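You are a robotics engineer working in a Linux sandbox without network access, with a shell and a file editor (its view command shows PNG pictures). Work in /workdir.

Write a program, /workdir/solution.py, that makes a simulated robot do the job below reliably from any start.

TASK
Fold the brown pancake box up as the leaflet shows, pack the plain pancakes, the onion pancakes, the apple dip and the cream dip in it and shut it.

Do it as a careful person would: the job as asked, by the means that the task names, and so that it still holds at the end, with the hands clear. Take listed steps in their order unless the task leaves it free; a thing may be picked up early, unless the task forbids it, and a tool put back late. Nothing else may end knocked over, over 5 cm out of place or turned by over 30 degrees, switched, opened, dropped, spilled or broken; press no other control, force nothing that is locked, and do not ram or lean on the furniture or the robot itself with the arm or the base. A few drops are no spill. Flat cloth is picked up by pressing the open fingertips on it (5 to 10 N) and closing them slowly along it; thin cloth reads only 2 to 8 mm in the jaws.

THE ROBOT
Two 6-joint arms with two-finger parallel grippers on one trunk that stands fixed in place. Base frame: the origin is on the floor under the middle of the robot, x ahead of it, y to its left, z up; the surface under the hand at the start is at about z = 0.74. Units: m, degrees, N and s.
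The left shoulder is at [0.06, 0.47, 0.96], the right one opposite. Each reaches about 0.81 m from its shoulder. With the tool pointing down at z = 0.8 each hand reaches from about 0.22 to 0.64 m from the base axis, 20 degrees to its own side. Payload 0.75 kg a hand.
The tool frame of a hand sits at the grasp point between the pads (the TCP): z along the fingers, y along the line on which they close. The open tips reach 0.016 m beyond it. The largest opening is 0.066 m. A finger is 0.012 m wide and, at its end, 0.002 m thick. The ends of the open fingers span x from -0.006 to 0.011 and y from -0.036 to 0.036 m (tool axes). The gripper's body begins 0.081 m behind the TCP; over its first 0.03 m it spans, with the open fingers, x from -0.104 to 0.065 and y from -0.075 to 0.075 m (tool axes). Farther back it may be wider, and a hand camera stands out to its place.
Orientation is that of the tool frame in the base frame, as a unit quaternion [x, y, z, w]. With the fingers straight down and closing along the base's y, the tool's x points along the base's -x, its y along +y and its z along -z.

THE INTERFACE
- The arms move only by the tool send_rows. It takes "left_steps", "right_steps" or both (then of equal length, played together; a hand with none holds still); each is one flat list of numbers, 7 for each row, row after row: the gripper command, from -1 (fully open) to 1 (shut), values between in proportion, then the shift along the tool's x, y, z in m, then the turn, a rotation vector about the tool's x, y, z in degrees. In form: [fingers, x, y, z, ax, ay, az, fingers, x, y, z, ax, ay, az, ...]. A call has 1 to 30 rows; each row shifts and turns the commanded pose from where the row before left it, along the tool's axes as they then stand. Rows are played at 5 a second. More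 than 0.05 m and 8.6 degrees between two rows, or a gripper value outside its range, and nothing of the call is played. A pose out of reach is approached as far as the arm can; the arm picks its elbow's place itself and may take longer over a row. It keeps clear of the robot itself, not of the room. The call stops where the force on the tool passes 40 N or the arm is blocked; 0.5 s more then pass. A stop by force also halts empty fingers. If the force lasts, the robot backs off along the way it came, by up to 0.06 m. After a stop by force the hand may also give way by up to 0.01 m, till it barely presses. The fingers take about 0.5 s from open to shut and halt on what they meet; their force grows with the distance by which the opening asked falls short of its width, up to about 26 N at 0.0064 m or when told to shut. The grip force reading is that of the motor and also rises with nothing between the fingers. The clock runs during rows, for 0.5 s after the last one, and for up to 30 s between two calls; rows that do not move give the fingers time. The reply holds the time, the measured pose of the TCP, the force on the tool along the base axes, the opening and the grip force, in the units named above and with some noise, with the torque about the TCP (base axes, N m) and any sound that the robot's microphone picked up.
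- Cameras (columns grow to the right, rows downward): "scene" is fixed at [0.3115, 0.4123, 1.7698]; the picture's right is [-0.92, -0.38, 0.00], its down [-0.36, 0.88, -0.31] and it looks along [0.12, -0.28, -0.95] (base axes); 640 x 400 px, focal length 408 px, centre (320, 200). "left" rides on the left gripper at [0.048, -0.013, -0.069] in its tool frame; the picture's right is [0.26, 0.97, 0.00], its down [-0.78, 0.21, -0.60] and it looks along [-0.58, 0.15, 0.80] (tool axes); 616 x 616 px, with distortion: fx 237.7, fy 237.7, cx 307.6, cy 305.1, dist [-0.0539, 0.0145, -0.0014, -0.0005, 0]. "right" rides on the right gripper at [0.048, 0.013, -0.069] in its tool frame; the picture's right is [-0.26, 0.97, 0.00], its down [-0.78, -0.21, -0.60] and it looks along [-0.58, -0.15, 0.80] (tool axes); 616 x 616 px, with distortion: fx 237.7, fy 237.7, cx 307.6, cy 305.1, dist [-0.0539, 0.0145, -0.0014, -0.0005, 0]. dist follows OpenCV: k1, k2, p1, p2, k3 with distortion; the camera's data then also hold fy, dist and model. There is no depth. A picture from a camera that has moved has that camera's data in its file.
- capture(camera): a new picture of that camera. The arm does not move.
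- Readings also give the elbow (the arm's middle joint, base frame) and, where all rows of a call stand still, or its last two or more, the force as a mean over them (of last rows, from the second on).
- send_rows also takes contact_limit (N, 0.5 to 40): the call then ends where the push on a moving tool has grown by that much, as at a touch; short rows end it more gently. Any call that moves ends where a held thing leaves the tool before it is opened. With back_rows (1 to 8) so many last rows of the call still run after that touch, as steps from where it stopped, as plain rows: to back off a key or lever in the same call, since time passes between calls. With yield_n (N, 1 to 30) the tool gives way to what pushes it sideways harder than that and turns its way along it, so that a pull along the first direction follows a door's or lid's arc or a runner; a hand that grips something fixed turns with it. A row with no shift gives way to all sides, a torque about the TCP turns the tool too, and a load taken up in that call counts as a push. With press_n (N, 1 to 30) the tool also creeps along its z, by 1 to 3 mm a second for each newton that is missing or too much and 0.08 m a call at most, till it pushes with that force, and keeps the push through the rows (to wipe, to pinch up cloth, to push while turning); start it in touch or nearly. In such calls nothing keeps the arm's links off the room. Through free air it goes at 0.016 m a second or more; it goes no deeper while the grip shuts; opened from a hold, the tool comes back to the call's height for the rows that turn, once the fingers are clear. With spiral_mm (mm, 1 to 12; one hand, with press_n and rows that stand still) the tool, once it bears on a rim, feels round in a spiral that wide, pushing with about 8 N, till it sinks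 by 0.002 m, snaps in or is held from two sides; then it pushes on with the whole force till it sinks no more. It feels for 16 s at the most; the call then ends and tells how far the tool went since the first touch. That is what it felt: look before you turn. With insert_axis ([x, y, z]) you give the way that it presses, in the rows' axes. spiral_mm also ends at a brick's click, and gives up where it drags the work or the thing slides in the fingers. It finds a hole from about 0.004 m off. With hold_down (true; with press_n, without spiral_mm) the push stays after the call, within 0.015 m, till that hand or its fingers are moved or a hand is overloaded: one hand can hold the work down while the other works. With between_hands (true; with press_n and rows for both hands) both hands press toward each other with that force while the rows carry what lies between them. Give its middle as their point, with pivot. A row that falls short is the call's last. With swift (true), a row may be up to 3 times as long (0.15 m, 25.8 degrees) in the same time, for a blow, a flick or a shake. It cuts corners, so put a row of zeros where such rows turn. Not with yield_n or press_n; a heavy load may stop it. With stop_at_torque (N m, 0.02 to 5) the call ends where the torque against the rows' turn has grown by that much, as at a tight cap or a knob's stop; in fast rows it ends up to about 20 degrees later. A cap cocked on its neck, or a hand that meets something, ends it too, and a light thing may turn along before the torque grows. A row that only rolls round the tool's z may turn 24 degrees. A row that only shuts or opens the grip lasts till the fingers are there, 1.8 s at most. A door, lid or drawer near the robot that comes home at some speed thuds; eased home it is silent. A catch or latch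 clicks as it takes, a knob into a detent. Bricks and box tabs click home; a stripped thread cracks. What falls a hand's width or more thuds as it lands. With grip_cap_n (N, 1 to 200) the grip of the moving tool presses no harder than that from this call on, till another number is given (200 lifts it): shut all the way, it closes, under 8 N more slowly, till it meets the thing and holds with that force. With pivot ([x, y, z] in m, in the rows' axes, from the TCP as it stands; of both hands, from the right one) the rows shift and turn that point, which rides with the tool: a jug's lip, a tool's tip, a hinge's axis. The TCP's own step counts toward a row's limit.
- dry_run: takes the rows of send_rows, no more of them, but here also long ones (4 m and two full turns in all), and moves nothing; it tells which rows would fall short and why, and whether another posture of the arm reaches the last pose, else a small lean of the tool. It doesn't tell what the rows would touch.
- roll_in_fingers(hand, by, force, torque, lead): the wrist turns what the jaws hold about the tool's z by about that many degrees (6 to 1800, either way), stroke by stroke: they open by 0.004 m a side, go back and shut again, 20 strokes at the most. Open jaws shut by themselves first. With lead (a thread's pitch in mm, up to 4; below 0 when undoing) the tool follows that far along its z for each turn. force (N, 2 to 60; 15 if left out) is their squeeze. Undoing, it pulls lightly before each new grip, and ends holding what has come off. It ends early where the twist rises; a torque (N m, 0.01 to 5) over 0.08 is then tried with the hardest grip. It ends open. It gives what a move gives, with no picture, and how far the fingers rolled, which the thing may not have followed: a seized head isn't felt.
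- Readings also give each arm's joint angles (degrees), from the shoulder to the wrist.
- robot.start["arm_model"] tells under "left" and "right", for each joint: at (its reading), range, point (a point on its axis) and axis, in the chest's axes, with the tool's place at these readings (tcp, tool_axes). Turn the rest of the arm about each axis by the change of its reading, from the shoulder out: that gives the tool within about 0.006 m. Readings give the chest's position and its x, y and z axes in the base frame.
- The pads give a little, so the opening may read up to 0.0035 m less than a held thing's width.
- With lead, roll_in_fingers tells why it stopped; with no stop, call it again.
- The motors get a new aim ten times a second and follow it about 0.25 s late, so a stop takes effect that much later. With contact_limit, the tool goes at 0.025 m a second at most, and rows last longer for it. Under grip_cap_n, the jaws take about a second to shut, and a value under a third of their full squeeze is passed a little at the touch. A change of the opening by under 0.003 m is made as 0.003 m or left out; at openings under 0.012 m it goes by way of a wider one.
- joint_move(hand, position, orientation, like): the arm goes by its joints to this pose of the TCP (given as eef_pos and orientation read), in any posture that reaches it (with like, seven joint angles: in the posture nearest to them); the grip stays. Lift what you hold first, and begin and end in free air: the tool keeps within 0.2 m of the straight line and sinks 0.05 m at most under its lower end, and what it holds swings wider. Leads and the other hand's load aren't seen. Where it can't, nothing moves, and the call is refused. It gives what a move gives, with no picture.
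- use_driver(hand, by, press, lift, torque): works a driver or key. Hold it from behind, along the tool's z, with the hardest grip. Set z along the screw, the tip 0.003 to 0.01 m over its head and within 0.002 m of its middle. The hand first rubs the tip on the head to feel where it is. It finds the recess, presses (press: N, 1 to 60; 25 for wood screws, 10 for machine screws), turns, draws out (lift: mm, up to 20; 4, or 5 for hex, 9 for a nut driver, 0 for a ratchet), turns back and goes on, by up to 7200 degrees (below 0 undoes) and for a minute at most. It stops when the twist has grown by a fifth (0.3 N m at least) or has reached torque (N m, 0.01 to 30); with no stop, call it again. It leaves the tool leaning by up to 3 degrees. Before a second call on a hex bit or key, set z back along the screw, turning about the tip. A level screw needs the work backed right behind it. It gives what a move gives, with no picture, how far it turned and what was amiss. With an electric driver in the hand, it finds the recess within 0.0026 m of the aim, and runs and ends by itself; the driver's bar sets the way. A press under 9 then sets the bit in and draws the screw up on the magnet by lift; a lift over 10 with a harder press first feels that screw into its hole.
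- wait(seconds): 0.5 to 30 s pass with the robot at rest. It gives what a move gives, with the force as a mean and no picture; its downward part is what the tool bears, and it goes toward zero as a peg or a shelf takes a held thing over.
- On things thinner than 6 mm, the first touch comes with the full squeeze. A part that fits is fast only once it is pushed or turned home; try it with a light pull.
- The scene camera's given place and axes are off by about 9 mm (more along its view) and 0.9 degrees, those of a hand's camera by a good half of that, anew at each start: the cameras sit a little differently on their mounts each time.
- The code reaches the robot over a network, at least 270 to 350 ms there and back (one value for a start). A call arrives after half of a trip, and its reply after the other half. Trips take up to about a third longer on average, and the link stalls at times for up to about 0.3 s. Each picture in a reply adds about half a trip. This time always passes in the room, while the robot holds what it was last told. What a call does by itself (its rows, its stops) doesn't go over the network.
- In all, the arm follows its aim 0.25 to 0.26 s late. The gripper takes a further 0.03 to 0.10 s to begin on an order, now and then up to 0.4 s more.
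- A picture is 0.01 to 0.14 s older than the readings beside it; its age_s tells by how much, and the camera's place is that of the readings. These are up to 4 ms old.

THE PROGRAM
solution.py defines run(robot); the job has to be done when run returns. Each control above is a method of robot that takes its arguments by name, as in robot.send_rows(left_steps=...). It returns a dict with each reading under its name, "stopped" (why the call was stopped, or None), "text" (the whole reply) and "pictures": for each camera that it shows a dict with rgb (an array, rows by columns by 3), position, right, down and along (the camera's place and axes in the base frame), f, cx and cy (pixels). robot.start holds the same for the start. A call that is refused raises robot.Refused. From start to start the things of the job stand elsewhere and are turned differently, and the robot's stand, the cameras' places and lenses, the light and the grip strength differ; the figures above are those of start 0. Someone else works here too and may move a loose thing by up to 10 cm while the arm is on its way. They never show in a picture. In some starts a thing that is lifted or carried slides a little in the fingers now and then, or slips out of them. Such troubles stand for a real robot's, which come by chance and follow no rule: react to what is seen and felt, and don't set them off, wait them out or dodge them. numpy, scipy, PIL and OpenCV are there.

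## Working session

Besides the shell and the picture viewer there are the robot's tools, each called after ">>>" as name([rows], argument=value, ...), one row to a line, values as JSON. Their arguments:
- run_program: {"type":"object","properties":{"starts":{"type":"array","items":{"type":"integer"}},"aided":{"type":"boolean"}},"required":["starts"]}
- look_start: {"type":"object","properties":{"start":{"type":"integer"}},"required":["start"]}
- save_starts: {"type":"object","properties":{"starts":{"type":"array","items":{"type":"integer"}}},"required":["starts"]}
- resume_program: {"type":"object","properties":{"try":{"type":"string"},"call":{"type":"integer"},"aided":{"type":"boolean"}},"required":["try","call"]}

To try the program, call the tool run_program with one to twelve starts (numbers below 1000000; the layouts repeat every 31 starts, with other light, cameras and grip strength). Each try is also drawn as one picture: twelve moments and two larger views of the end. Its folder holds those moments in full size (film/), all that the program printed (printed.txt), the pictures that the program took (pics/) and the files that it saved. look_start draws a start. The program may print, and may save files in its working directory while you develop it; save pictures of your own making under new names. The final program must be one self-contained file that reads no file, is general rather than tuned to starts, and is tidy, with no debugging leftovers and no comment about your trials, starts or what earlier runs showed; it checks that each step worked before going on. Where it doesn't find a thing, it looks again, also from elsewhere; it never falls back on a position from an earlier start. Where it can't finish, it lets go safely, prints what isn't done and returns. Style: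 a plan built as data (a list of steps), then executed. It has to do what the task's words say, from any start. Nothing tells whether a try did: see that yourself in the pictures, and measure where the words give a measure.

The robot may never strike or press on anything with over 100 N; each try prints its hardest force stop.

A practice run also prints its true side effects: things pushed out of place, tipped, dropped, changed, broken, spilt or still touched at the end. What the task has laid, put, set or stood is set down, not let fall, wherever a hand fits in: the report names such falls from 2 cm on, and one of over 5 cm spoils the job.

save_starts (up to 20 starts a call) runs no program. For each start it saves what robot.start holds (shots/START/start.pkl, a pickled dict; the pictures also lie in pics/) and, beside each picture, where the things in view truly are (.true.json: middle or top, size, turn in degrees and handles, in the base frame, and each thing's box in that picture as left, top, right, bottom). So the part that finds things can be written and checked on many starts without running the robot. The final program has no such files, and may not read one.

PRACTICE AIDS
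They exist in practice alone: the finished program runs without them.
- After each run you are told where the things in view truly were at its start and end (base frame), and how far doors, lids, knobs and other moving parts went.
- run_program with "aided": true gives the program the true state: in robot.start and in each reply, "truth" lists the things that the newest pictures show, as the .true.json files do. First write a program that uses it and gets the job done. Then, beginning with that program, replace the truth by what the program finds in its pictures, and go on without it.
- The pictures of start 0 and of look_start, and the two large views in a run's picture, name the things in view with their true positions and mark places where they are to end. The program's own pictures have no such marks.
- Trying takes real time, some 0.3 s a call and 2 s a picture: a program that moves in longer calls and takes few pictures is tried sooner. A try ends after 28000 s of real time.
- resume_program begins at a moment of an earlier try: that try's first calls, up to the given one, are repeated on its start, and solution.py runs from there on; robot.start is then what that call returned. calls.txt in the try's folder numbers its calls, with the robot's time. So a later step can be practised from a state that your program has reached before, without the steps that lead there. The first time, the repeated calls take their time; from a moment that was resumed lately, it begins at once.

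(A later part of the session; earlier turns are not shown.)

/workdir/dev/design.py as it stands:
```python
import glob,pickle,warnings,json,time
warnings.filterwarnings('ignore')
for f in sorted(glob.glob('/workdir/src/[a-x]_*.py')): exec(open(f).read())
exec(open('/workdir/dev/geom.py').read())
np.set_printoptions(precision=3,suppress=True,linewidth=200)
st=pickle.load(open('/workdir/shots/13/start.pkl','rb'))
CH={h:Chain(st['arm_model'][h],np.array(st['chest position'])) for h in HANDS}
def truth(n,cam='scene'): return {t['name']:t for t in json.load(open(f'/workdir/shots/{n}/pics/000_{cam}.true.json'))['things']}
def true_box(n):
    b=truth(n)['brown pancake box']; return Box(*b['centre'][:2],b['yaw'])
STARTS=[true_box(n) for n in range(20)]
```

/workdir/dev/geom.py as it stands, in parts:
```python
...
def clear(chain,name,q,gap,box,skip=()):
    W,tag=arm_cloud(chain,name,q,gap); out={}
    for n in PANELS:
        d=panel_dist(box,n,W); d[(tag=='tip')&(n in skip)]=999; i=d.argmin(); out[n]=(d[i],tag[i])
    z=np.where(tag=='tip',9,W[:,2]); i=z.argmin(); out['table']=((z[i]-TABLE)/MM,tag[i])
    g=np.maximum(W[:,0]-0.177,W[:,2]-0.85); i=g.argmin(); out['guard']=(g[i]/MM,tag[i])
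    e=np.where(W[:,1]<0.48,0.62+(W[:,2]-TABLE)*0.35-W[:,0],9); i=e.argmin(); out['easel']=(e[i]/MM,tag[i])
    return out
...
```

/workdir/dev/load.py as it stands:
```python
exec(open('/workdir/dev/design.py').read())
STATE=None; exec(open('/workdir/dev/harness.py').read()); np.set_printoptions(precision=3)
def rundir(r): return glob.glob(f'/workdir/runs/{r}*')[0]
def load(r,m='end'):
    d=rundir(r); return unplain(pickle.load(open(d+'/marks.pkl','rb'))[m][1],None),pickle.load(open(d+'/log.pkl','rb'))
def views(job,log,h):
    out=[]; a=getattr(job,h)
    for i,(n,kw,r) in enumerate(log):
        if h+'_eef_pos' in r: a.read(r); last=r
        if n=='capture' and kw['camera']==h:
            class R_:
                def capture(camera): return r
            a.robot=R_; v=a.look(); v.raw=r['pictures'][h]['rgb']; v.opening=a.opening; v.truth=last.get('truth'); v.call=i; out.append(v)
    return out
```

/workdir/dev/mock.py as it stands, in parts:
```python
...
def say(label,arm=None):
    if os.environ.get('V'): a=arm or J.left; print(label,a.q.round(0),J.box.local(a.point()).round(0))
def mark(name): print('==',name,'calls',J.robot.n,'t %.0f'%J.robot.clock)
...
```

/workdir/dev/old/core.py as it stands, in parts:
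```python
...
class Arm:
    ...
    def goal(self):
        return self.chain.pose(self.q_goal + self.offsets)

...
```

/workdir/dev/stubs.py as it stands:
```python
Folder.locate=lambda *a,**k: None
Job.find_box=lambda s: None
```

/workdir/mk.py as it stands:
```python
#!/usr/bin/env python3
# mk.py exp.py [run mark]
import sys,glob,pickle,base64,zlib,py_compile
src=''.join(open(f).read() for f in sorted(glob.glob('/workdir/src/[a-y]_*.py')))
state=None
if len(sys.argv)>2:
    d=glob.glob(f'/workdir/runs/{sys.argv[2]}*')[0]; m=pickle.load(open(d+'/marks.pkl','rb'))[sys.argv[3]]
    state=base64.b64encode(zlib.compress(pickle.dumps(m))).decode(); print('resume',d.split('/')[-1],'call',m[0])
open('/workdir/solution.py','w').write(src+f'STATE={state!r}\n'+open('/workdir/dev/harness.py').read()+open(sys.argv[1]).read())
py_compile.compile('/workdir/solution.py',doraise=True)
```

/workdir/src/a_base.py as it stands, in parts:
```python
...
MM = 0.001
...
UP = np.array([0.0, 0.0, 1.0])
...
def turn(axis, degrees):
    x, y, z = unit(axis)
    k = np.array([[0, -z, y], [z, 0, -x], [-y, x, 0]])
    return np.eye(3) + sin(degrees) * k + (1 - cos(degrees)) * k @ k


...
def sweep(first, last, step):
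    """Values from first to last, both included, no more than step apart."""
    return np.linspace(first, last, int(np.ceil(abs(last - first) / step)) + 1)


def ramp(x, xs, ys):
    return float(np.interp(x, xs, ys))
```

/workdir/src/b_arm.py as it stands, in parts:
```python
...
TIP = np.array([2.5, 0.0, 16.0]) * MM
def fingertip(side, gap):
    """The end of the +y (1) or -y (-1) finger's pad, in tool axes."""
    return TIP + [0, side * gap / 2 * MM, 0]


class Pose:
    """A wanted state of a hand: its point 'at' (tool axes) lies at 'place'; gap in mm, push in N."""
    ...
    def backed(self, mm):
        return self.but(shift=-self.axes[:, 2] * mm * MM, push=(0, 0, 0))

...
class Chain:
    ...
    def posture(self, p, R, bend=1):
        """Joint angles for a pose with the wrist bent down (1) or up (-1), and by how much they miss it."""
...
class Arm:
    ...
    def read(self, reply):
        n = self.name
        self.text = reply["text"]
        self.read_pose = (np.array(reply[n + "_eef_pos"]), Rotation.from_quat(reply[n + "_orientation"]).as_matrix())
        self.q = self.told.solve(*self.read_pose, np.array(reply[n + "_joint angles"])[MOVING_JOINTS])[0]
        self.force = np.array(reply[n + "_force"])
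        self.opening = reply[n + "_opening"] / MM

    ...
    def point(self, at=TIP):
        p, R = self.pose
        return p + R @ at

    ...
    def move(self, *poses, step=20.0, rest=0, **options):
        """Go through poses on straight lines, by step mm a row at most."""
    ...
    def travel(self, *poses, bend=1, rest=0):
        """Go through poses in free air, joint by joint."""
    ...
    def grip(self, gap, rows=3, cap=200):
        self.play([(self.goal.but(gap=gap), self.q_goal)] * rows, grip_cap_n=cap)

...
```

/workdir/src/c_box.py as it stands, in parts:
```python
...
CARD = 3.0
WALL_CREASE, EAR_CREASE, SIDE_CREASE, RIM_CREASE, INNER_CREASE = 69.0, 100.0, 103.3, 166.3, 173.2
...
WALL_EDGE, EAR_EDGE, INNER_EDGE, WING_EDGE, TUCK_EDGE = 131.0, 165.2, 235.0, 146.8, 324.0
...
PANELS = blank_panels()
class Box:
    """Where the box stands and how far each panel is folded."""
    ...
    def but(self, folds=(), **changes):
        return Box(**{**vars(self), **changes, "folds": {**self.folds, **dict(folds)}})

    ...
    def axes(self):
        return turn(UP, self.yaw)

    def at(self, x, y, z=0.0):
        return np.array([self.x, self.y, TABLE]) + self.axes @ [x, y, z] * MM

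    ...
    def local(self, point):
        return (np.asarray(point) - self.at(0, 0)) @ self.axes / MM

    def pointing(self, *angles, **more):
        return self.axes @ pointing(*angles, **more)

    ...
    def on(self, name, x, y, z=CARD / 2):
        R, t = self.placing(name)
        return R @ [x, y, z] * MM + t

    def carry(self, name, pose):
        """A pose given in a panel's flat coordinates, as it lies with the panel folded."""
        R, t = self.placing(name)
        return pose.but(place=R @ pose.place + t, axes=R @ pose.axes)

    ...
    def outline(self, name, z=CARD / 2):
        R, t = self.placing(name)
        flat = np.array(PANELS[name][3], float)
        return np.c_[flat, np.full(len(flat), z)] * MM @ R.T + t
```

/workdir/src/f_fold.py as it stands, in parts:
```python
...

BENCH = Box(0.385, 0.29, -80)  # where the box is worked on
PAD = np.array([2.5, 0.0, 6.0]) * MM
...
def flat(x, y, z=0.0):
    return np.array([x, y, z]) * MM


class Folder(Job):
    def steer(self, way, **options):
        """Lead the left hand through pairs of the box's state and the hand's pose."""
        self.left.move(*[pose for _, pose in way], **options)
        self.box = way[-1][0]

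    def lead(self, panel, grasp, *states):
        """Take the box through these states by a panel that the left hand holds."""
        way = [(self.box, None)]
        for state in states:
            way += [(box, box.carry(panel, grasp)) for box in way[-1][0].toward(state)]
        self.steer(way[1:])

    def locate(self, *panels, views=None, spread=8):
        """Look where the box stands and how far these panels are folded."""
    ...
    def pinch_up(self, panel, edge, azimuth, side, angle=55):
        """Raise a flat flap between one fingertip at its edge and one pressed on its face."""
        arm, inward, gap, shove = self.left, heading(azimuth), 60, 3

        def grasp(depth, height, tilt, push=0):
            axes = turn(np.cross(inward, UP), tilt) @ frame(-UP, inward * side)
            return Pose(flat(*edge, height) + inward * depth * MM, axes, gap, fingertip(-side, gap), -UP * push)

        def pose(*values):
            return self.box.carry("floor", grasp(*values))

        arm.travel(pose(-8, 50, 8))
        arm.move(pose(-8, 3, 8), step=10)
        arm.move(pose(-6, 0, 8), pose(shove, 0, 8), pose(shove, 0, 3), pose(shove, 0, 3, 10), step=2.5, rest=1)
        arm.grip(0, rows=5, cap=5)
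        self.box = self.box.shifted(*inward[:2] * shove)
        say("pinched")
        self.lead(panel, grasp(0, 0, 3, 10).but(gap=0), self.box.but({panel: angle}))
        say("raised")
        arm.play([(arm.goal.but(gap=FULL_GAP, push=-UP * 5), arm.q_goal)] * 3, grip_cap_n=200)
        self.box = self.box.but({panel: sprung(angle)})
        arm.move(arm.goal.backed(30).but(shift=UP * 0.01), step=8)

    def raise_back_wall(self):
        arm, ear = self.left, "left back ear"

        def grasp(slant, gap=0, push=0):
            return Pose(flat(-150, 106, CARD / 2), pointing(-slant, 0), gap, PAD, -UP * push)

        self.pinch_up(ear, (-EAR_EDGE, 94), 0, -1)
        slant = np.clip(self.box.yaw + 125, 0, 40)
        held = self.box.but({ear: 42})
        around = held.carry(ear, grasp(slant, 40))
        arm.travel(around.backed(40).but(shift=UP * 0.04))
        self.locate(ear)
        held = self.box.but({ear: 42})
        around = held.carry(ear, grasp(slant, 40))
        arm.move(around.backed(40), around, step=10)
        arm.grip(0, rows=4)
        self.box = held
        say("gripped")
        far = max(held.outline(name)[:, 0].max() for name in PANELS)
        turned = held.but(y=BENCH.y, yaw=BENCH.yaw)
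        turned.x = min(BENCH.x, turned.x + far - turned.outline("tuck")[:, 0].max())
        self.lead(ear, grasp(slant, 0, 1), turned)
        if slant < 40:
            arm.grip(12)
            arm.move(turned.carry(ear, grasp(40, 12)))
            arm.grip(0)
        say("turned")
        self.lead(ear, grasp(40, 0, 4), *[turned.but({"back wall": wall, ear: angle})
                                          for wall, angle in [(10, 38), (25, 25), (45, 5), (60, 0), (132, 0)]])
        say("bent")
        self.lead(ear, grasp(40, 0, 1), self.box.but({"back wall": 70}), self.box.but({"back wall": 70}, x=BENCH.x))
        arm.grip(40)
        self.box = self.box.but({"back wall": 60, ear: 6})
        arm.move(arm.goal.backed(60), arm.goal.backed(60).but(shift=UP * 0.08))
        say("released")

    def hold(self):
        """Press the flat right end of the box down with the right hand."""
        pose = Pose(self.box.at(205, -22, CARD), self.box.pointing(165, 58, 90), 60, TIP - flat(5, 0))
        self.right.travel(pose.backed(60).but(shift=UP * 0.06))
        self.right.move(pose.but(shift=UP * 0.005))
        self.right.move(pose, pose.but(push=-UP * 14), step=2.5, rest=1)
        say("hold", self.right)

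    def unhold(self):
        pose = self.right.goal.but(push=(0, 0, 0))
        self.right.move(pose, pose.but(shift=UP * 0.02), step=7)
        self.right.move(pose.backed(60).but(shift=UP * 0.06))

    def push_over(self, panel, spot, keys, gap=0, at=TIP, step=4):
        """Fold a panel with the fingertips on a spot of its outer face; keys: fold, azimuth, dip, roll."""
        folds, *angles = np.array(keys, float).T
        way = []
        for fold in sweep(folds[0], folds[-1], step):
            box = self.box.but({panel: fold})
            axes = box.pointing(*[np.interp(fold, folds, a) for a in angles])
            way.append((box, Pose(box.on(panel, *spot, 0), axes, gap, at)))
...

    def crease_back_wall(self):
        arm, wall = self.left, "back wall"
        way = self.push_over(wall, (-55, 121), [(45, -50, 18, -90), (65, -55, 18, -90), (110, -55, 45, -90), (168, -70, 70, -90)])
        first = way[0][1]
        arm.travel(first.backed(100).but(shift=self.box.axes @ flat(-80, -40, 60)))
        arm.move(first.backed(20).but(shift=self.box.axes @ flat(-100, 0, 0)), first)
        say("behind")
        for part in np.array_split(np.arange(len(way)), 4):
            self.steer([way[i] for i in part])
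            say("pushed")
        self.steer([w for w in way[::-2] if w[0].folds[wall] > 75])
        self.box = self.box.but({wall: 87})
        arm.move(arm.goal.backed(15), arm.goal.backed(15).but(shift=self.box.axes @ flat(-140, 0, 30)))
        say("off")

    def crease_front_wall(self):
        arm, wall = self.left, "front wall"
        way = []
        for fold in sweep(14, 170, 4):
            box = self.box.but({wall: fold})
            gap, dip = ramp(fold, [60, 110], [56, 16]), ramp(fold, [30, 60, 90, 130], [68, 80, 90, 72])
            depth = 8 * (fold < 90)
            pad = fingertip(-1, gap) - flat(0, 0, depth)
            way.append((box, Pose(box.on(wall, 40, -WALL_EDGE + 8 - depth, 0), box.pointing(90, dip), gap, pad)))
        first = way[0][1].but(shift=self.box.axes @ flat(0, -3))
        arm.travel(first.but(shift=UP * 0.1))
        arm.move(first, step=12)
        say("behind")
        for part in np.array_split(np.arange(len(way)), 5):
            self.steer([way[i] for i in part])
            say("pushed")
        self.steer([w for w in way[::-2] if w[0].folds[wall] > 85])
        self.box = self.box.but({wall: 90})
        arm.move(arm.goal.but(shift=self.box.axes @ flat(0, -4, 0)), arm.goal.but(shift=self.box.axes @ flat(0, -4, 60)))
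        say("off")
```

```bash
cd /workdir && cat > /tmp/t7.py <<'E'
exec(open('/workdir/dev/design.py').read())
ch=CH['left']
for bx in (BENCH,BENCH.but(x=0.35),BENCH.but(yaw=-65)):
 for fold in (55,65):
  b=bx.but({'back wall':fold,'front wall':24}); print(bx.x,bx.yaw,fold)
  for X in (-85,-55):
    for roll in (-90,90,0,180):
      res=[]
      for az in (-15,-25,-35,-45,-55):
        for dip in (0,10,20,30):
            p=Pose(b.on('back wall',X,123,0),b.pointing(az,dip,roll),0); q,m=ch.posture(p.tcp,p.axes)
            if m>0.002: continue
            c=clear(ch,'left',q,0,b,PANELS); k=min(c,key=lambda n:c[n][0]); lim=min((q-ch.limits[:,0]).min(),(ch.limits[:,1]-q).min())
            if lim>2: res.append((round(c[k][0]),k,c[k][1],az,dip,round(lim)))
      print('  ',X,roll,[tuple(map(str,r)) for r in sorted(res)[-2:]])
E
python3 /tmp/t7.py | tr -d "'"
```

```text
0.385 -80 55
   -85 -90 [(0, left wing, finger, -25, 30, 22), (0, left wing, finger, -15, 30, 25)]
   -85 90 [(0, left wing, finger, -25, 30, 21), (0, left wing, finger, -15, 30, 24)]
   -85 0 [(0, left wing, finger, -15, 20, 19), (0, left wing, finger, -15, 30, 25)]
   -85 180 [(0, left wing, finger, -15, 20, 19), (0, left wing, finger, -15, 30, 25)]
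   -55 -90 [(0, lid, finger, -25, 20, 16), (0, lid, finger, -25, 30, 22)]
   -55 90 [(0, lid, finger, -25, 30, 21), (0, lid, finger, -15, 30, 25)]
   -55 0 [(0, lid, finger, -25, 30, 21), (0, lid, finger, -15, 30, 25)]
   -55 180 [(0, lid, finger, -25, 30, 21), (0, lid, finger, -15, 20, 19)]
0.385 -80 65
   -85 -90 [(1, left wing, finger, -45, 20, 9), (3, table, cam, -35, 10, 7)]
   -85 90 [(0, left wing, finger, -25, 30, 22), (0, left wing, finger, -15, 30, 26)]
   -85 0 [(0, left wing, finger, -15, 30, 27), (0, left wing, rail, -55, 20, 4)]
   -85 180 [(0, left wing, finger, -15, 30, 26), (0, left wing, rail, -45, 20, 8)]
   -55 -90 [(0, tuck, d405, -55, 30, 11), (1, left wing, finger, -45, 10, 2)]
   -55 90 [(0, lid, finger, -25, 30, 23), (0, lid, finger, -15, 30, 26)]
   -55 0 [(0, lid, finger, -25, 30, 23), (0, lid, finger, -15, 30, 27)]
   -55 180 [(0, lid, rail, -55, 30, 10), (0, lid, rail, -35, 30, 19)]
0.35 -80 55
   -85 -90 [(0, left wing, finger, -25, 30, 26), (0, left wing, finger, -15, 30, 27)]
   -85 90 [(0, left wing, finger, -25, 30, 25), (0, left wing, finger, -15, 30, 28)]
   -85 0 [(0, left wing, finger, -15, 20, 23), (0, left wing, finger, -15, 30, 29)]
   -85 180 [(0, left wing, finger, -15, 30, 28), (0, left wing, rail, -55, 20, 8)]
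   -55 -90 [(0, lid, finger, -25, 30, 26), (0, tuck, d405, -55, 20, 9)]
   -55 90 [(0, lid, finger, -25, 30, 25), (0, lid, finger, -15, 30, 28)]
   -55 0 [(0, lid, finger, -25, 30, 26), (0, lid, finger, -15, 30, 29)]
   -55 180 [(0, lid, rail, -55, 20, 8), (0, lid, rail, -45, 20, 12)]
0.35 -80 65
   -85 -90 [(3, table, cam, -55, 10, 4), (3, table, cam, -35, 10, 12)]
   -85 90 [(0, left wing, finger, -25, 30, 27), (0, left wing, finger, -15, 30, 30)]
   -85 0 [(0, left wing, finger, -15, 30, 30), (0, left wing, rail, -55, 20, 11)]
   -85 180 [(0, left wing, rail, -55, 20, 10), (0, left wing, rail, -45, 20, 14)]
   -55 -90 [(1, left wing, finger, -45, 10, 8), (3, table, cam, -55, 10, 4)]
   -55 90 [(0, lid, finger, -25, 30, 27), (0, lid, finger, -15, 30, 30)]
   -55 0 [(0, lid, finger, -25, 30, 27), (0, lid, finger, -15, 30, 30)]
   -55 180 [(0, lid, rail, -55, 30, 16), (0, lid, rail, -35, 30, 23)]
0.385 -65 55
   -85 -90 [(0, left wing, finger, -25, 30, 27), (0, left wing, finger, -15, 30, 25)]
   -85 90 [(0, left wing, finger, -25, 30, 29), (0, left wing, finger, -15, 30, 31)]
   -85 0 [(0, left wing, finger, -15, 20, 26), (0, left wing, finger, -15, 30, 32)]
   -85 180 [(0, left wing, finger, -15, 30, 32), (0, left wing, rail, -55, 20, 12)]
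   -55 -90 [(0, lid, finger, -25, 30, 29), (0, tuck, d405, -55, 20, 12)]
   -55 90 [(0, lid, finger, -25, 30, 28), (0, lid, finger, -15, 30, 31)]
   -55 0 [(0, lid, finger, -25, 30, 29), (0, lid, finger, -15, 30, 32)]
   -55 180 [(0, lid, rail, -55, 20, 11), (0, lid, rail, -45, 20, 15)]
0.385 -65 65
   -85 -90 [(3, table, cam, -55, 10, 9), (3, table, cam, -35, 10, 15)]
   -85 90 [(0, left wing, finger, -25, 30, 30), (0, left wing, finger, -15, 30, 33)]
   -85 0 [(0, left wing, finger, -15, 30, 34), (0, left wing, rail, -55, 20, 15)]
   -85 180 [(0, left wing, rail, -55, 20, 14), (0, left wing, rail, -45, 20, 18)]
   -55 -90 [(1, left wing, finger, -45, 10, 12), (3, table, cam, -55, 10, 8)]
   -55 90 [(0, lid, finger, -25, 30, 30), (0, lid, finger, -15, 30, 33)]
   -55 0 [(0, lid, finger, -25, 30, 30), (0, lid, finger, -15, 30, 33)]
   -55 180 [(0, lid, rail, -55, 30, 19), (0, lid, rail, -35, 30, 26)]
```

```bash
cd /workdir && python3 - <<'E'
s=open('src/f_fold.py').read()
a=s.index('        self.lead(ear, grasp(40, 0, 4), *['); b=s.index('    def hold(self):')
s=s[:a]+'''        self.lead(ear, grasp(40, 0, 4), *[turned.but({"back wall": wall, ear: angle})
                                          for wall, angle in [(10, 40), (25, 27), (45, 7), (60, 0), (80, 0)]])
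        self.lead(ear, grasp(40, 0, 1), self.box.but(x=BENCH.x))
        mark("upright")
        self.overbend(grasp)

    def overbend(self, grasp):
        arm, ear = self.left, "left back ear"
        self.lead(ear, grasp(40, 0, 4), self.box.but({"back wall": 125}))
        say("bent")
        way = []
        for fold in sweep(125, 170, 3):
            box = self.box.but({"back wall": fold})
            gap, lag = ramp(fold, [125, 137], [4, 26]), ramp(fold, [125, 170], [0, 75])
            tip = grasp(40).tcp + grasp(40).axes @ TIP - flat(0, 0, CARD / 2)
            pose = box.carry(ear, Pose(tip, turn([1, 0, 0], -lag) @ grasp(40).axes, gap, fingertip(-1, gap), -UP * 4))
            way.append((box, pose))
        for part in np.array_split(np.arange(len(way)), 5):
            self.steer([way[i] for i in part])
            say("pushed")
        last = arm.goal.but(push=(0, 0, 0))
        boxes = [self.box.but({"back wall": fold}) for fold in sweep(170, 75, 6)]
        self.steer([(box, last.but(place=box.on(ear, *tip / MM), gap=ramp(box.folds["back wall"], [100, 150], [40, 26]))) for box in boxes])
        self.box = self.box.but({"back wall": 87, ear: 6})
        say("back")
        arm.move(arm.goal.backed(60), arm.goal.backed(60).but(shift=UP * 0.08))
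        say("released")

'''+s[b:]
a=s.index('    def crease_back_wall'); b=s.index('    def crease_front_wall')
s=s[:a]+s[b:]
s=s.replace("flat(-150, 106, CARD / 2)","flat(-146, 113, CARD / 2)")
open('src/f_fold.py','w').write(s)
E
cat > ex/b.py <<'E'
def main(j):
    j.raise_back_wall(); mark('back')
    j.left.travel(Pose(j.box.at(-60,-80,150),j.box.pointing(90,90,0),66)); j.locate('back wall'); mark('seen')
    j.pinch_up('front wall',(-40,-WALL_EDGE),90,1,38); j.left.move(j.left.goal.but(shift=UP*0.03+j.box.axes@flat(0,-30))); j.left.travel(Pose(j.box.at(-60,-80,150),j.box.pointing(90,90,0),66))
    j.hold(); j.locate('back wall','front wall'); mark('held')
    j.crease_front_wall(); mark('front')
E
V=1 python3 dev/mock.py ex/b.py 13
```

```text
start 13
pinched [ 23.  31. 109.   4.  39.  23.] [-135.   94.    2.]
raised [ 43.  55.  73. -33.  95.  57.] [-120.   94.   30.]
  ! l raise_back_wall:75 left back ear:3(tip@10/23)
gripped [  4.  56.  76.  41.  93. 155.] [-128.  107.   27.]
turned [-13.  53.  82.  32.  96. 146.] [-128.  107.   27.]
== upright calls 18 t 40
bent [-25.  33. 137.  94.  57. -30.] [-138.   47.   32.]
  ! l raise_back_wall:96/overbend:110 table:6(d405@3/4)
pushed [-26.  33. 137.  89.  55. -23.] [-138.   35.   25.]
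  ! l raise_back_wall:96/overbend:110 table:4(d405@2/3)
pushed [-25.  33. 136.  84.  54. -15.] [-138.   28.   20.]
  ! l raise_back_wall:96/overbend:110 table:3(d405@2/3)
pushed [-25.  33. 134.  79.  54.  -5.] [-138.   24.   17.]
  ! l raise_back_wall:96/overbend:110 table:1(d405@2/3)
pushed [-24.  34. 131.  74.  54.   4.] [-138.   21.   13.]
  ! l raise_back_wall:96/overbend:110 table:-1(d405@2/3)
pushed [-24.  35. 129.  68.  55.  13.] [-138.   19.    8.]
  ! l raise_back_wall:96/overbend:114 table:-1(d405@0/17)
back [-22.  33. 120.  63.  59.  26.] [-138.   67.   36.]
released [-29.  16. 117.  51.  73.  42.] [-184.   64.  155.]
== back calls 26 t 57
  ! l  left wing:1(tip@4/27) tuck:0(d405@15/27)
== seen calls 27 t 63
  ! l pinch_up:54 guard:1(rail@4/5) Q5 19
  ! l pinch_up:55 guard:2(rail@0/11) Q5 19
pinched [ 38.  17. 139.  -6.  22. -37.] [ -40. -101.    2.]
raised [ 21.  31. 114.  19.  67. -71.] [-40. -94.  21.]
  ! l pinch_up:63 tuck:0(body@4/5)
hold [ 53.  59.  59.  27.  38. 130.] [201. -21.   6.]
== held calls 39 t 88
  ! l crease_front_wall:154 guard:-2(rail@8/9)
behind [ 59.  19. 133. -48.  28.  22.] [  40. -104.   18.]
  ! l crease_front_wall:157 guard:1(rail@0/8)
pushed [ 53.  15. 129. -31.  31.  -1.] [ 40. -87.  43.]
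pushed [ 43.  17. 121.  -7.  40. -32.] [ 40. -64.  55.]
pushed [ 42.  18. 119.  -9.  39. -32.] [ 40. -46.  55.]
pushed [ 44.  20. 122. -29.  31. -12.] [ 40. -22.  41.]
pushed [ 42.  25. 120. -32.  27. -10.] [40. -8. 15.]
off [ 40.  11. 114.  -0.  55. -40.] [ 40. -59. 115.]
== front calls 48 t 109
== end calls 48 t 109
```

```bash
cd /workdir && python3 - <<'E'
s=open('src/f_fold.py').read()
a=s.index('        way = []\n        for fold in sweep(125'); b=s.index('    def hold(self):')
s=s[:a]+'''        tip = grasp(40).tcp + grasp(40).axes @ TIP - flat(0, 0, CARD / 2)

        def pressing(fold, gap, push):
            box, lag = self.box.but({"back wall": fold}), ramp(fold, [125, 170], [0, 70])
            axes = turn([1, 0, 0], -lag) @ grasp(ramp(fold, [130, 170], [40, 62])).axes
            return box, box.carry(ear, Pose(tip, axes, gap, fingertip(-1, gap), -UP * push))

        way = [pressing(fold, ramp(fold, [125, 137], [4, 26]), 4) for fold in sweep(125, 170, 3)]
        for part in np.array_split(np.arange(len(way)), 5):
            self.steer([way[i] for i in part])
            say("pushed")
        self.steer([pressing(fold, 26, 0) for fold in sweep(170, 75, 5)])
        self.box = self.box.but({"back wall": 87, ear: 6})
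        say("back")
        arm.move(arm.goal.backed(60))
        arm.move(arm.goal.but(shift=self.box.axes @ flat(-30, -120, 60)))
        say("released")

'''+s[b:]
s=s.replace("Box(0.385, 0.29, -80)","Box(0.395, 0.29, -80)").replace("box.on(wall, 40, -WALL_EDGE","box.on(wall, 55, -WALL_EDGE")
open('src/f_fold.py','w').write(s)
E
sed -i 's/(-40,-WALL_EDGE),90,1,38/(55,-WALL_EDGE),90,1,35/; s/j.box.at(-60,-80,150)/j.box.at(-60,-110,150)/g' ex/b.py; python3 dev/mock.py ex/b.py 13 1 9 11
```

```text
start 13
  ! l raise_back_wall:75 left back ear:3(tip@10/23)
== upright calls 18 t 40
  ! l raise_back_wall:96/overbend:113 table:5(d405@8/20)
== back calls 27 t 59
== seen calls 28 t 66
== held calls 40 t 91
== front calls 49 t 112
== end calls 49 t 112
start 1
  ! l raise_back_wall:75 left back ear:1(tip@18/30)
== upright calls 18 t 43
  ! l raise_back_wall:96/overbend:113 table:5(d405@8/20)
== back calls 27 t 61
== seen calls 28 t 68
== held calls 40 t 93
== front calls 49 t 114
== end calls 49 t 114
start 9
  ! l raise_back_wall:75 left back ear:4(tip@10/23)
  ! l raise_back_wall:86  LIMIT 8 [-12.  62.  62.  35. 105. 153.]
== upright calls 15 t 33
  ! l raise_back_wall:96/overbend:113 table:5(d405@8/20)
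== back calls 24 t 52
== seen calls 25 t 59
== held calls 37 t 84
== front calls 46 t 105
== end calls 46 t 105
start 11
== upright calls 15 t 37
  ! l raise_back_wall:96/overbend:113 table:5(d405@8/20)
== back calls 24 t 56
== seen calls 25 t 62
== held calls 37 t 88
== front calls 46 t 108
== end calls 46 t 108
```

```bash
cd /workdir && sed -i 's/arm.move(arm.goal.backed(30).but(shift=UP \* 0.01), step=8)/arm.move(arm.goal.backed(20).but(shift=UP * 0.01), arm.goal.backed(20).but(shift=UP * 0.06), step=12)/' src/f_fold.py && python3 dev/mock.py ex/b.py 1 && ./mk.py ex/b.py 020_start13 found
```

```text
start 1
== upright calls 18 t 43
  ! l raise_back_wall:96/overbend:113 table:5(d405@8/20)
== back calls 27 t 62
== seen calls 28 t 68
== held calls 40 t 94
== front calls 49 t 115
== end calls 49 t 115
resume 020_start13 call 33
```

>>> resume_program(try="020_start13", call=33, aided=true)

```text
start 13: the program ran to its end; ended at 133 s after 18 calls; force stops 0; side effects: none; picture: runs/023_start13/film.png
truly, at the start (base frame, m): brown pancake box middle [0.341, 0.166, 0.741], turned -86.0 degrees; plain pancakes middle [0.478, -0.209, 0.757], turned 86.0 degrees; brown pancake box inside top [0.345, 0.166, 0.743], turned -86.0 degrees; onion pancakes middle [0.578, -0.133, 0.757], turned 86.0 degrees; apple dip middle [0.483, -0.127, 0.757], turned 86.0 degrees; cream dip middle [0.573, -0.215, 0.757], turned 86.0 degrees; brown pancake box right front ear middle [0.251, 0.028, 0.741], turned to -0.0 degrees (shut 90.0, open 0.0); brown pancake box front wall middle [0.241, 0.159, 0.741], turned to 0.0 degrees (shut 90.0, open 0.0); brown pancake box right outer wall middle [0.35, 0.031, 0.741], turned to 0.0 degrees (shut 90.0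, open 0.0); brown pancake box right wall top middle [0.352, -0.004, 0.741], turned to 0.0 degrees (shut 90.0, open 0.0); small red tray middle [0.528, -0.171, 0.746], turned 86.0 degrees; brown pancake box right inner wall middle [0.355, -0.038, 0.741], turned to 0.0 degrees (shut 90.0, open 0.0); brown pancake box right back ear middle [0.449, 0.042, 0.741], turned to 0.0 degrees (shut 90.0, open 0.0); brown pancake box back wall middle [0.441, 0.172, 0.741], turned to -0.0 degrees (shut 90.0, open 0.0); brown pancake box left front ear middle [0.233, 0.29, 0.741], turned to -0.0 degrees (shut 90.0, open 0.0); brown pancake box left outer wall middle [0.332, 0.3, 0.741], turned to 0.0 degrees (shut 90.0, open 0.0)
truly, at the end (base frame, m): brown pancake box middle [0.351, 0.263, 0.742], turned -81.0 degrees; plain pancakes middle [0.478, -0.209, 0.757], turned 86.0 degrees; brown pancake box inside top [0.355, 0.264, 0.743], turned -81.0 degrees; onion pancakes middle [0.578, -0.133, 0.757], turned 86.0 degrees; apple dip middle [0.483, -0.127, 0.757], turned 86.0 degrees; cream dip middle [0.573, -0.215, 0.757], turned 86.0 degrees; brown pancake box left back ear middle [0.43, 0.407, 0.742], turned to -0.3 degrees (shut 90.0, open 0.0); brown pancake box left lid wing middle [0.533, 0.408, 0.742], turned to 0.5 degrees (shut 90.0, open 0.0); brown pancake box left wall top middle [0.326, 0.431, 0.742], turned to 0.0 degrees (shut 90.0, open 0.0); brown pancake box left outer wall middle [0.331, 0.396, 0.742], turned to 0.5 degrees (shut 90.0, open 0.0); brown pancake box left inner wall middle [0.321, 0.465, 0.743], turned to 0.0 degrees (shut 90.0, open 0.0); brown pancake box back wall middle [0.451, 0.278, 0.742], turned to 0.1 degrees (shut 90.0, open 0.0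); brown pancake box lid middle [0.548, 0.293, 0.742], turned to -0.1 degrees (shut 90.0, open 0.0); brown pancake box left front ear middle [0.233, 0.378, 0.743], turned to 1.1 degrees (shut 90.0, open 0.0); brown pancake box tuck flap middle [0.643, 0.307, 0.742], turned to 0.3 degrees (shut 90.0, open 0.0); brown pancake box front wall middle [0.252, 0.248, 0.742], turned to 1.2 degrees (shut 90.0, open 0.0)
truly, parts that move: brown pancake box right front ear turns from 90 (shut) to 0 (open) degrees: -0 at the start, -0 to -0 on the way, -0 at the end; brown pancake box front wall turns from 90 (shut) to 0 (open) degrees: 0 at the start, 0 to 2.9 on the way, 1.2 at the end; brown pancake box right outer wall turns from 90 (shut) to 0 (open) degrees: 0 at the start, 0 to 0 on the way, 0 at the end; brown pancake box right wall top turns from 90 (shut) to 0 (open) degrees: 0 at the start, 0 to 0 on the way, 0 at the end; brown pancake box right inner wall turns from 90 (shut) to 0 (open) degrees: 0 at the start, 0 to 0 on the way, 0 at the end; brown pancake box right back ear turns from 90 (shut) to 0 (open) degrees: 0 at the start, 0 to 0 on the way, 0 at the end; brown pancake box back wall turns from 90 (shut) to 0 (open) degrees: -0 at the start, -0 to 10.8 on the way, 0.1 at the end; brown pancake box left front ear turns from 90 (shut) to 0 (open) degrees: -0 at the start, -0 to 1.1 on the way, 1.1 at the end
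#37 pinched l(-165,91,-2) e(0.3,-2.8,-1.6) F(-2,-2,13) op59.6 | d(6,5,-0) 
#38 raised l(-139,92,52) e(-0.4,-1.9,-2.3) F(-7,-6,13) op59.5 | d(5,5,-0) lbe=54
locate [ 0.6  -0.11 -0.69 -1.81] [0.28 0.5  0.09 0.98] 103 {'left back ear': 22}
#44 gripped l(-132,112,34) e(1.7,-0.7,1.7) F(1,11,-0) op2.2 | d(14,0,0) lbe=40
#48 turned l(-133,111,34) e(1.2,-2.4,1.3) F(1,-9,6) op2.2 | d(16,-2,0) lbe=39
== upright #50 t=131 d(8,-39,2) tilt15 lbe=-43 bw=10 fw=3
#51 STOP stopped in row 3 (left hand): the held thing left the tool; the commanded pose is now the measured one
TROUBLE the left arm was held up: stopped in row 3 (left hand): the held thing left the tool; the commanded pose is now the measured one
== end #51 t=133 d(19,-48,-1)
```

View /workdir/runs/023_start13/film.png

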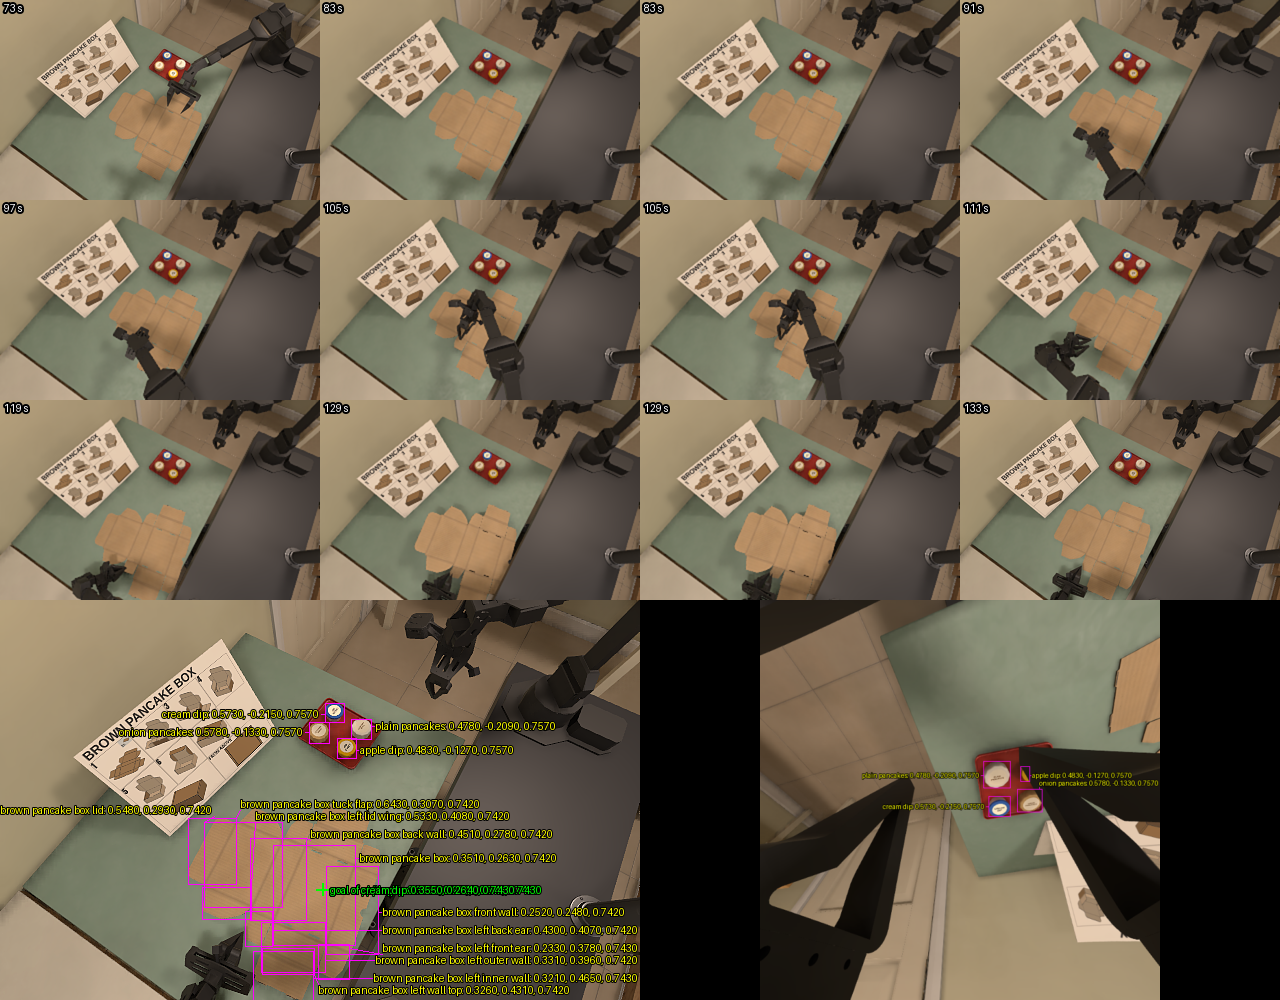

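```bash
cd /workdir && python3 - <<'E'
s=open('src/f_fold.py').read()
a=s.index('    def raise_back_wall'); b=s.index('    def hold(self):')
s=s[:a]+'''    def raise_back_wall(self):
        arm, ear = self.left, "left back ear"
        self.spot = flat(-136, 106, CARD / 2)
        grasp = self.ear_grasp
        self.pinch_up(ear, (-EAR_EDGE, 94), 0, -1, 58)
        slant = np.clip(self.box.yaw + 125, 0, 40)
        arm.travel(self.box.but({ear: 42}).carry(ear, grasp(slant, 40)).backed(50).but(shift=UP * 0.04))
        self.locate(ear)
        around = self.box.but({ear: 42}).carry(ear, grasp(slant, 36))
        arm.move(around.backed(50), around, step=10)
        say("around")
        arm.grip(0, rows=4)
        self.box = self.box.but({ear: 41})
        self.locate(ear)
        x, y, z = self.box.local(arm.point(PAD))
        self.spot = flat(-EAR_CREASE - np.hypot(x + EAR_CREASE, z - CARD / 2), y, CARD / 2)
        say(f"gripped {self.spot * 1e3}")
        far = max(self.box.outline(name)[:, 0].max() for name in PANELS)
        turned = self.box.but({ear: 42}, y=BENCH.y, yaw=BENCH.yaw)
        turned.x = min(BENCH.x, turned.x + far - turned.outline("tuck")[:, 0].max())
        self.lead(ear, grasp(slant), turned, lift=2)
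        if slant < 40:
            arm.grip(12)
            arm.move(turned.carry(ear, grasp(40, 12)))
            arm.grip(0)
        say("turned")
        for wall, angle in [(10, 40), (25, 27), (45, 7), (60, 0), (80, 0)]:
            self.lead(ear, grasp(40), turned.but({"back wall": wall, ear: angle}), lift=4)
            say(f"{wall} {angle}")
        self.lead(ear, grasp(40), self.box.but(x=BENCH.x), lift=4)
        mark("upright")
        self.overbend()

    def ear_grasp(self, slant, gap=0):
        return Pose(self.spot, pointing(-slant, 0), gap, PAD)

    def overbend(self):
        arm, ear, grasp = self.left, "left back ear", self.ear_grasp
        self.lead(ear, grasp(40), self.box.but({"back wall": 125}), lift=3)
        say("bent")
'''+s[s.index('        tip = grasp(40).tcp'):b]+s[b:]
s=s.replace('''    def lead(self, panel, grasp, *states):''','''    def lead(self, panel, grasp, *states, lift=0):''').replace("box.carry(panel, grasp)) for box","box.carry(panel, grasp).but(shift=UP * lift * MM)) for box")
open('src/f_fold.py','w').write(s)
E
python3 dev/mock.py ex/b.py 13 && ./mk.py ex/b.py 020_start13 found
```

```text
start 13
  ! l raise_back_wall:74 table:6(rail@8/9)
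  ! l raise_back_wall:76 table:6(rail@0/4)
  ! l raise_back_wall:85 left back ear:7(finger@0/16) table:6(rail@0/16)
  ! l raise_back_wall:87 table:8(rail@0/3)
  ! l raise_back_wall:88 table:5(rail@0/1)
  ! l raise_back_wall:89 left back ear:7(finger@0/3) table:5(rail@0/3)
  ! l raise_back_wall:92 left wing:6(cam@4/5)
  ! l raise_back_wall:92 left wing:6(cam@1/4)
  ! l raise_back_wall:92 left wing:6(cam@4/5)
  ! l raise_back_wall:94 left wing:6(cam@5/8)
== upright calls 22 t 45
  ! l raise_back_wall:96/overbend:103 left wing:6(cam@5/12)
  ! l raise_back_wall:96/overbend:114 left back ear:7(finger@0/4) left wing:6(cam@0/4) table:4(d405@2/4)
  ! l raise_back_wall:96/overbend:114 left wing:5(finger@1/3)
  ! l raise_back_wall:96/overbend:114 left wing:7(finger@0/3)
  ! l raise_back_wall:96/overbend:116 left wing:4(finger@4/20) table:-0(d405@8/20) left back ear:7(finger@9/20) left inner:8(rail@9/20)
== back calls 31 t 63
== seen calls 32 t 70
== held calls 44 t 96
== front calls 53 t 116
== end calls 53 t 116
resume 020_start13 call 33
```

>>> resume_program(try="020_start13", call=33, aided=true)

```text
start 13: the program ran to its end; ended at 216 s after 55 calls; force stops 0; side effects: cake box right inner is still touched; picture: runs/024_start13/film.png
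truly, at the start (base frame, m): brown pancake box middle [0.341, 0.166, 0.741], turned -86.0 degrees; plain pancakes middle [0.478, -0.209, 0.757], turned 86.0 degrees; brown pancake box inside top [0.345, 0.166, 0.743], turned -86.0 degrees; onion pancakes middle [0.578, -0.133, 0.757], turned 86.0 degrees; apple dip middle [0.483, -0.127, 0.757], turned 86.0 degrees; cream dip middle [0.573, -0.215, 0.757], turned 86.0 degrees; brown pancake box right front ear middle [0.251, 0.028, 0.741], turned to -0.0 degrees (shut 90.0, open 0.0); brown pancake box front wall middle [0.241, 0.159, 0.741], turned to 0.0 degrees (shut 90.0, open 0.0); brown pancake box right outer wall middle [0.35, 0.031, 0.741], turned to 0.0 degrees (shut 90.0, open 0.0); brown pancake box right wall top middle [0.352, -0.004, 0.741], turned to 0.0 degrees (shut 90.0, open 0.0); small red tray middle [0.528, -0.171, 0.746], turned 86.0 degrees; brown pancake box right inner wall middle [0.355, -0.038, 0.741], turned to 0.0 degrees (shut 90.0, open 0.0); brown pancake box right back ear middle [0.449, 0.042, 0.741], turned to 0.0 degrees (shut 90.0, open 0.0); brown pancake box back wall middle [0.441, 0.172, 0.741], turned to -0.0 degrees (shut 90.0, open 0.0); brown pancake box left front ear middle [0.233, 0.29, 0.741], turned to -0.0 degrees (shut 90.0, open 0.0); brown pancake box left outer wall middle [0.332, 0.3, 0.741], turned to 0.0 degrees (shut 90.0, open 0.0)
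truly, at the end (base frame, m): brown pancake box middle [0.394, 0.265, 0.742], turned -75.0 degrees; plain pancakes middle [0.478, -0.209, 0.757], turned 86.0 degrees; brown pancake box inside top [0.398, 0.266, 0.743], turned -75.0 degrees; onion pancakes middle [0.578, -0.133, 0.757], turned 86.0 degrees; apple dip middle [0.483, -0.127, 0.757], turned 86.0 degrees; cream dip middle [0.573, -0.215, 0.757], turned 86.0 degrees; brown pancake box right inner wall middle [0.446, 0.068, 0.741], turned to 0.0 degrees (shut 90.0, open 0.0); brown pancake box right wall top middle [0.437, 0.101, 0.741], turned to -0.0 degrees (shut 90.0, open 0.0); brown pancake box right outer wall middle [0.429, 0.135, 0.741], turned to -0.0 degrees (shut 90.0, open 0.0); brown pancake box right front ear middle [0.332, 0.113, 0.742], turned to 1.0 degrees (shut 90.0, open 0.0); brown pancake box right back ear middle [0.513, 0.161, 0.765], turned to 0.6 degrees (shut 90.0, open 0.0); brown pancake box front wall middle [0.297, 0.24, 0.742], turned to 0.0 degrees (shut 90.0, open 0.0); brown pancake box back wall middle [0.481, 0.288, 0.766], turned to 50.9 degrees (shut 90.0, open 0.0); brown pancake box right lid wing middle [0.572, 0.192, 0.844], turned to 0.3 degrees (shut 90.0, open 0.0); brown pancake box lid middle [0.541, 0.304, 0.842], turned to -0.6 degrees (shut 90.0, open 0.0); brown pancake box left front ear middle [0.265, 0.367, 0.742], turned to 0.3 degrees (shut 90.0, open 0.0)
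truly, parts that move: brown pancake box right front ear turns from 90 (shut) to 0 (open) degrees: -0 at the start, -0 to 1 on the way, 1 at the end; brown pancake box front wall turns from 90 (shut) to 0 (open) degrees: 0 at the start, 0 to 4.3 on the way, 0 at the end; brown pancake box right outer wall turns from 90 (shut) to 0 (open) degrees: 0 at the start, 0 to 0.4 on the way, -0 at the end; brown pancake box right wall top turns from 90 (shut) to 0 (open) degrees: 0 at the start, 0 to 0.1 on the way, -0 at the end; brown pancake box right inner wall turns from 90 (shut) to 0 (open) degrees: 0 at the start, 0 to 0 on the way, 0 at the end; brown pancake box right back ear turns from 90 (shut) to 0 (open) degrees: 0 at the start, 0 to 0.6 on the way, 0.6 at the end; brown pancake box back wall turns from 90 (shut) to 0 (open) degrees: -0 at the start, -0 to 121.4 on the way, 50.9 at the end; brown pancake box left front ear turns from 90 (shut) to 0 (open) degrees: -0 at the start, -0 to 0.3 on the way, 0.3 at the end
[-139.65  113.15    1.5 ] l(-131,113,26) e(2.3,-1.2,0.0) F(2,10,-2) op2.1 | d(1,3,-2) lbe=41
#49 turned l(-129,114,27) e(0.8,0.8,-0.9) F(1,-6,3) op2.1 | d(9,8,0) lbe=41
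#50 10 40 l(-130,107,38) e(0.1,-0.7,-0.7) F(-1,11,-7) op2.1 | d(8,7,0) tilt2 lbe=40 bw=7 fw=2
#51 25 27 l(-136,101,40) e(-0.8,0.0,-0.9) F(-2,10,-7) op2.7 | d(9,6,1) tilt3 lbe=26 bw=17 fw=3
#52 45 7 l(-139,96,40) e(0.8,-0.9,0.3) F(1,-4,4) op3.4 | d(8,1,0) tilt4 lbe=5 bw=33 fw=4
#53 60 0 l(-137,92,43) e(2.3,0.9,-0.5) F(-1,10,-7) op3.4 | d(8,-0,-1) tilt3 lbe=-2 bw=49 fw=3
#54 80 0 l(-139,76,48) e(0.5,-0.8,-1.3) F(-2,8,-7) op2.7 | d(7,0,-1) tilt2 bw=72 fw=2
== upright #55 t=136 d(7,-1,-2) tilt2 bw=74 fw=2
#56 bent l(-138,43,40) e(1.7,-0.4,-0.9) F(-1,2,5) op2.2 | d(7,2,-2) tilt1 bw=121
#57 pushed l(-131,43,28) e(1.2,-0.5,-1.4) F(-2,7,-8) op18.9 | d(12,-14,2) lbe=18 bw=86
#58 pushed l(-131,38,23) e(1.4,-1.4,-1.9) F(-2,5,-2) op26.2 | d(15,-19,5) lbe=20 bw=76
#59 pushed l(-131,33,18) e(1.2,-3.3,-2.4) F(-1,-0,-1) op26.2 | d(18,-23,6) lbe=19 bw=73
#60 pushed l(-132,32,13) e(-0.4,-1.8,-2.4) F(-1,-0,-7) op26.0 | d(19,-23,6) lbe=18 bw=72
#61 pushed l(-133,32,8) e(-1.0,-0.6,-1.0) F(-1,-0,-1) op26.2 | d(20,-24,6) lbe=17 bw=69
#62 back l(-131,79,37) e(0.9,-1.3,-0.1) F(1,-9,3) op25.9 | d(22,-12,4) lbe=14 bw=52
#64 released l(-209,-28,134) e(-1.4,1.5,-0.6) F(-3,7,-6) op25.9 | d(22,-12,4) lbe=14 bw=52
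== back #64 t=156 d(22,-12,4) lbe=14 bw=52
locate [-14.45 -19.73   4.58 -30.56] [0.19 0.2  0.07 1.96] 166 {'back wall': 56}
== seen #66 t=162 d(6,5,-1) lbe=14 bw=52
#70 pinched l(51,-132,-1) e(-3.9,-1.5,-1.1) F(-4,-2,12) op58.8 | d(5,6,-1) bw=52
#71 raised l(51,-121,30) e(-4.1,-0.4,-5.5) F(-5,-6,3) op37.1 | d(5,3,-1) bw=51
#78 hold r(205,-22,2) e(0.0,0.1,-0.8) F(3,-4,17) op59.9 | d(8,9,0) 
locate [  4.76  -1.39   0.48  -3.62 -12.36] [0.2  0.23 0.08 4.33 1.21] 137 {'back wall': 53, 'front wall': 0}
== held #79 t=194 d(6,4,-0) 
#81 behind l(56,-135,15) e(1.3,-2.3,-0.1) F(2,1,4) op56.0 | d(6,4,-0) bw=51
#82 pushed l(55,-116,41) e(0.2,-0.2,-0.7) F(0,0,-8) op56.0 | d(6,4,-0) bw=51
#83 pushed l(56,-87,61) e(1.0,0.8,0.6) F(-7,-5,2) op44.9 | d(6,4,-0) bw=51
#84 pushed l(57,-55,54) e(1.8,0.6,0.6) F(10,5,-5) op19.0 | d(6,4,-0) bw=51
#85 pushed l(54,-29,39) e(-0.5,1.0,0.0) F(-7,-4,5) op16.0 | d(6,4,-0) bw=51
#86 pushed l(56,-16,13) e(0.6,-0.2,0.4) F(-5,-3,4) op16.0 | d(6,4,-0) bw=51
#88 off l(57,-75,115) e(2.1,-0.5,-0.9) F(2,1,-6) op31.6 | d(6,4,-0) bw=51
== front #88 t=216 d(6,4,-0) bw=51
== end #88 t=216 d(6,4,-0) bw=51
```

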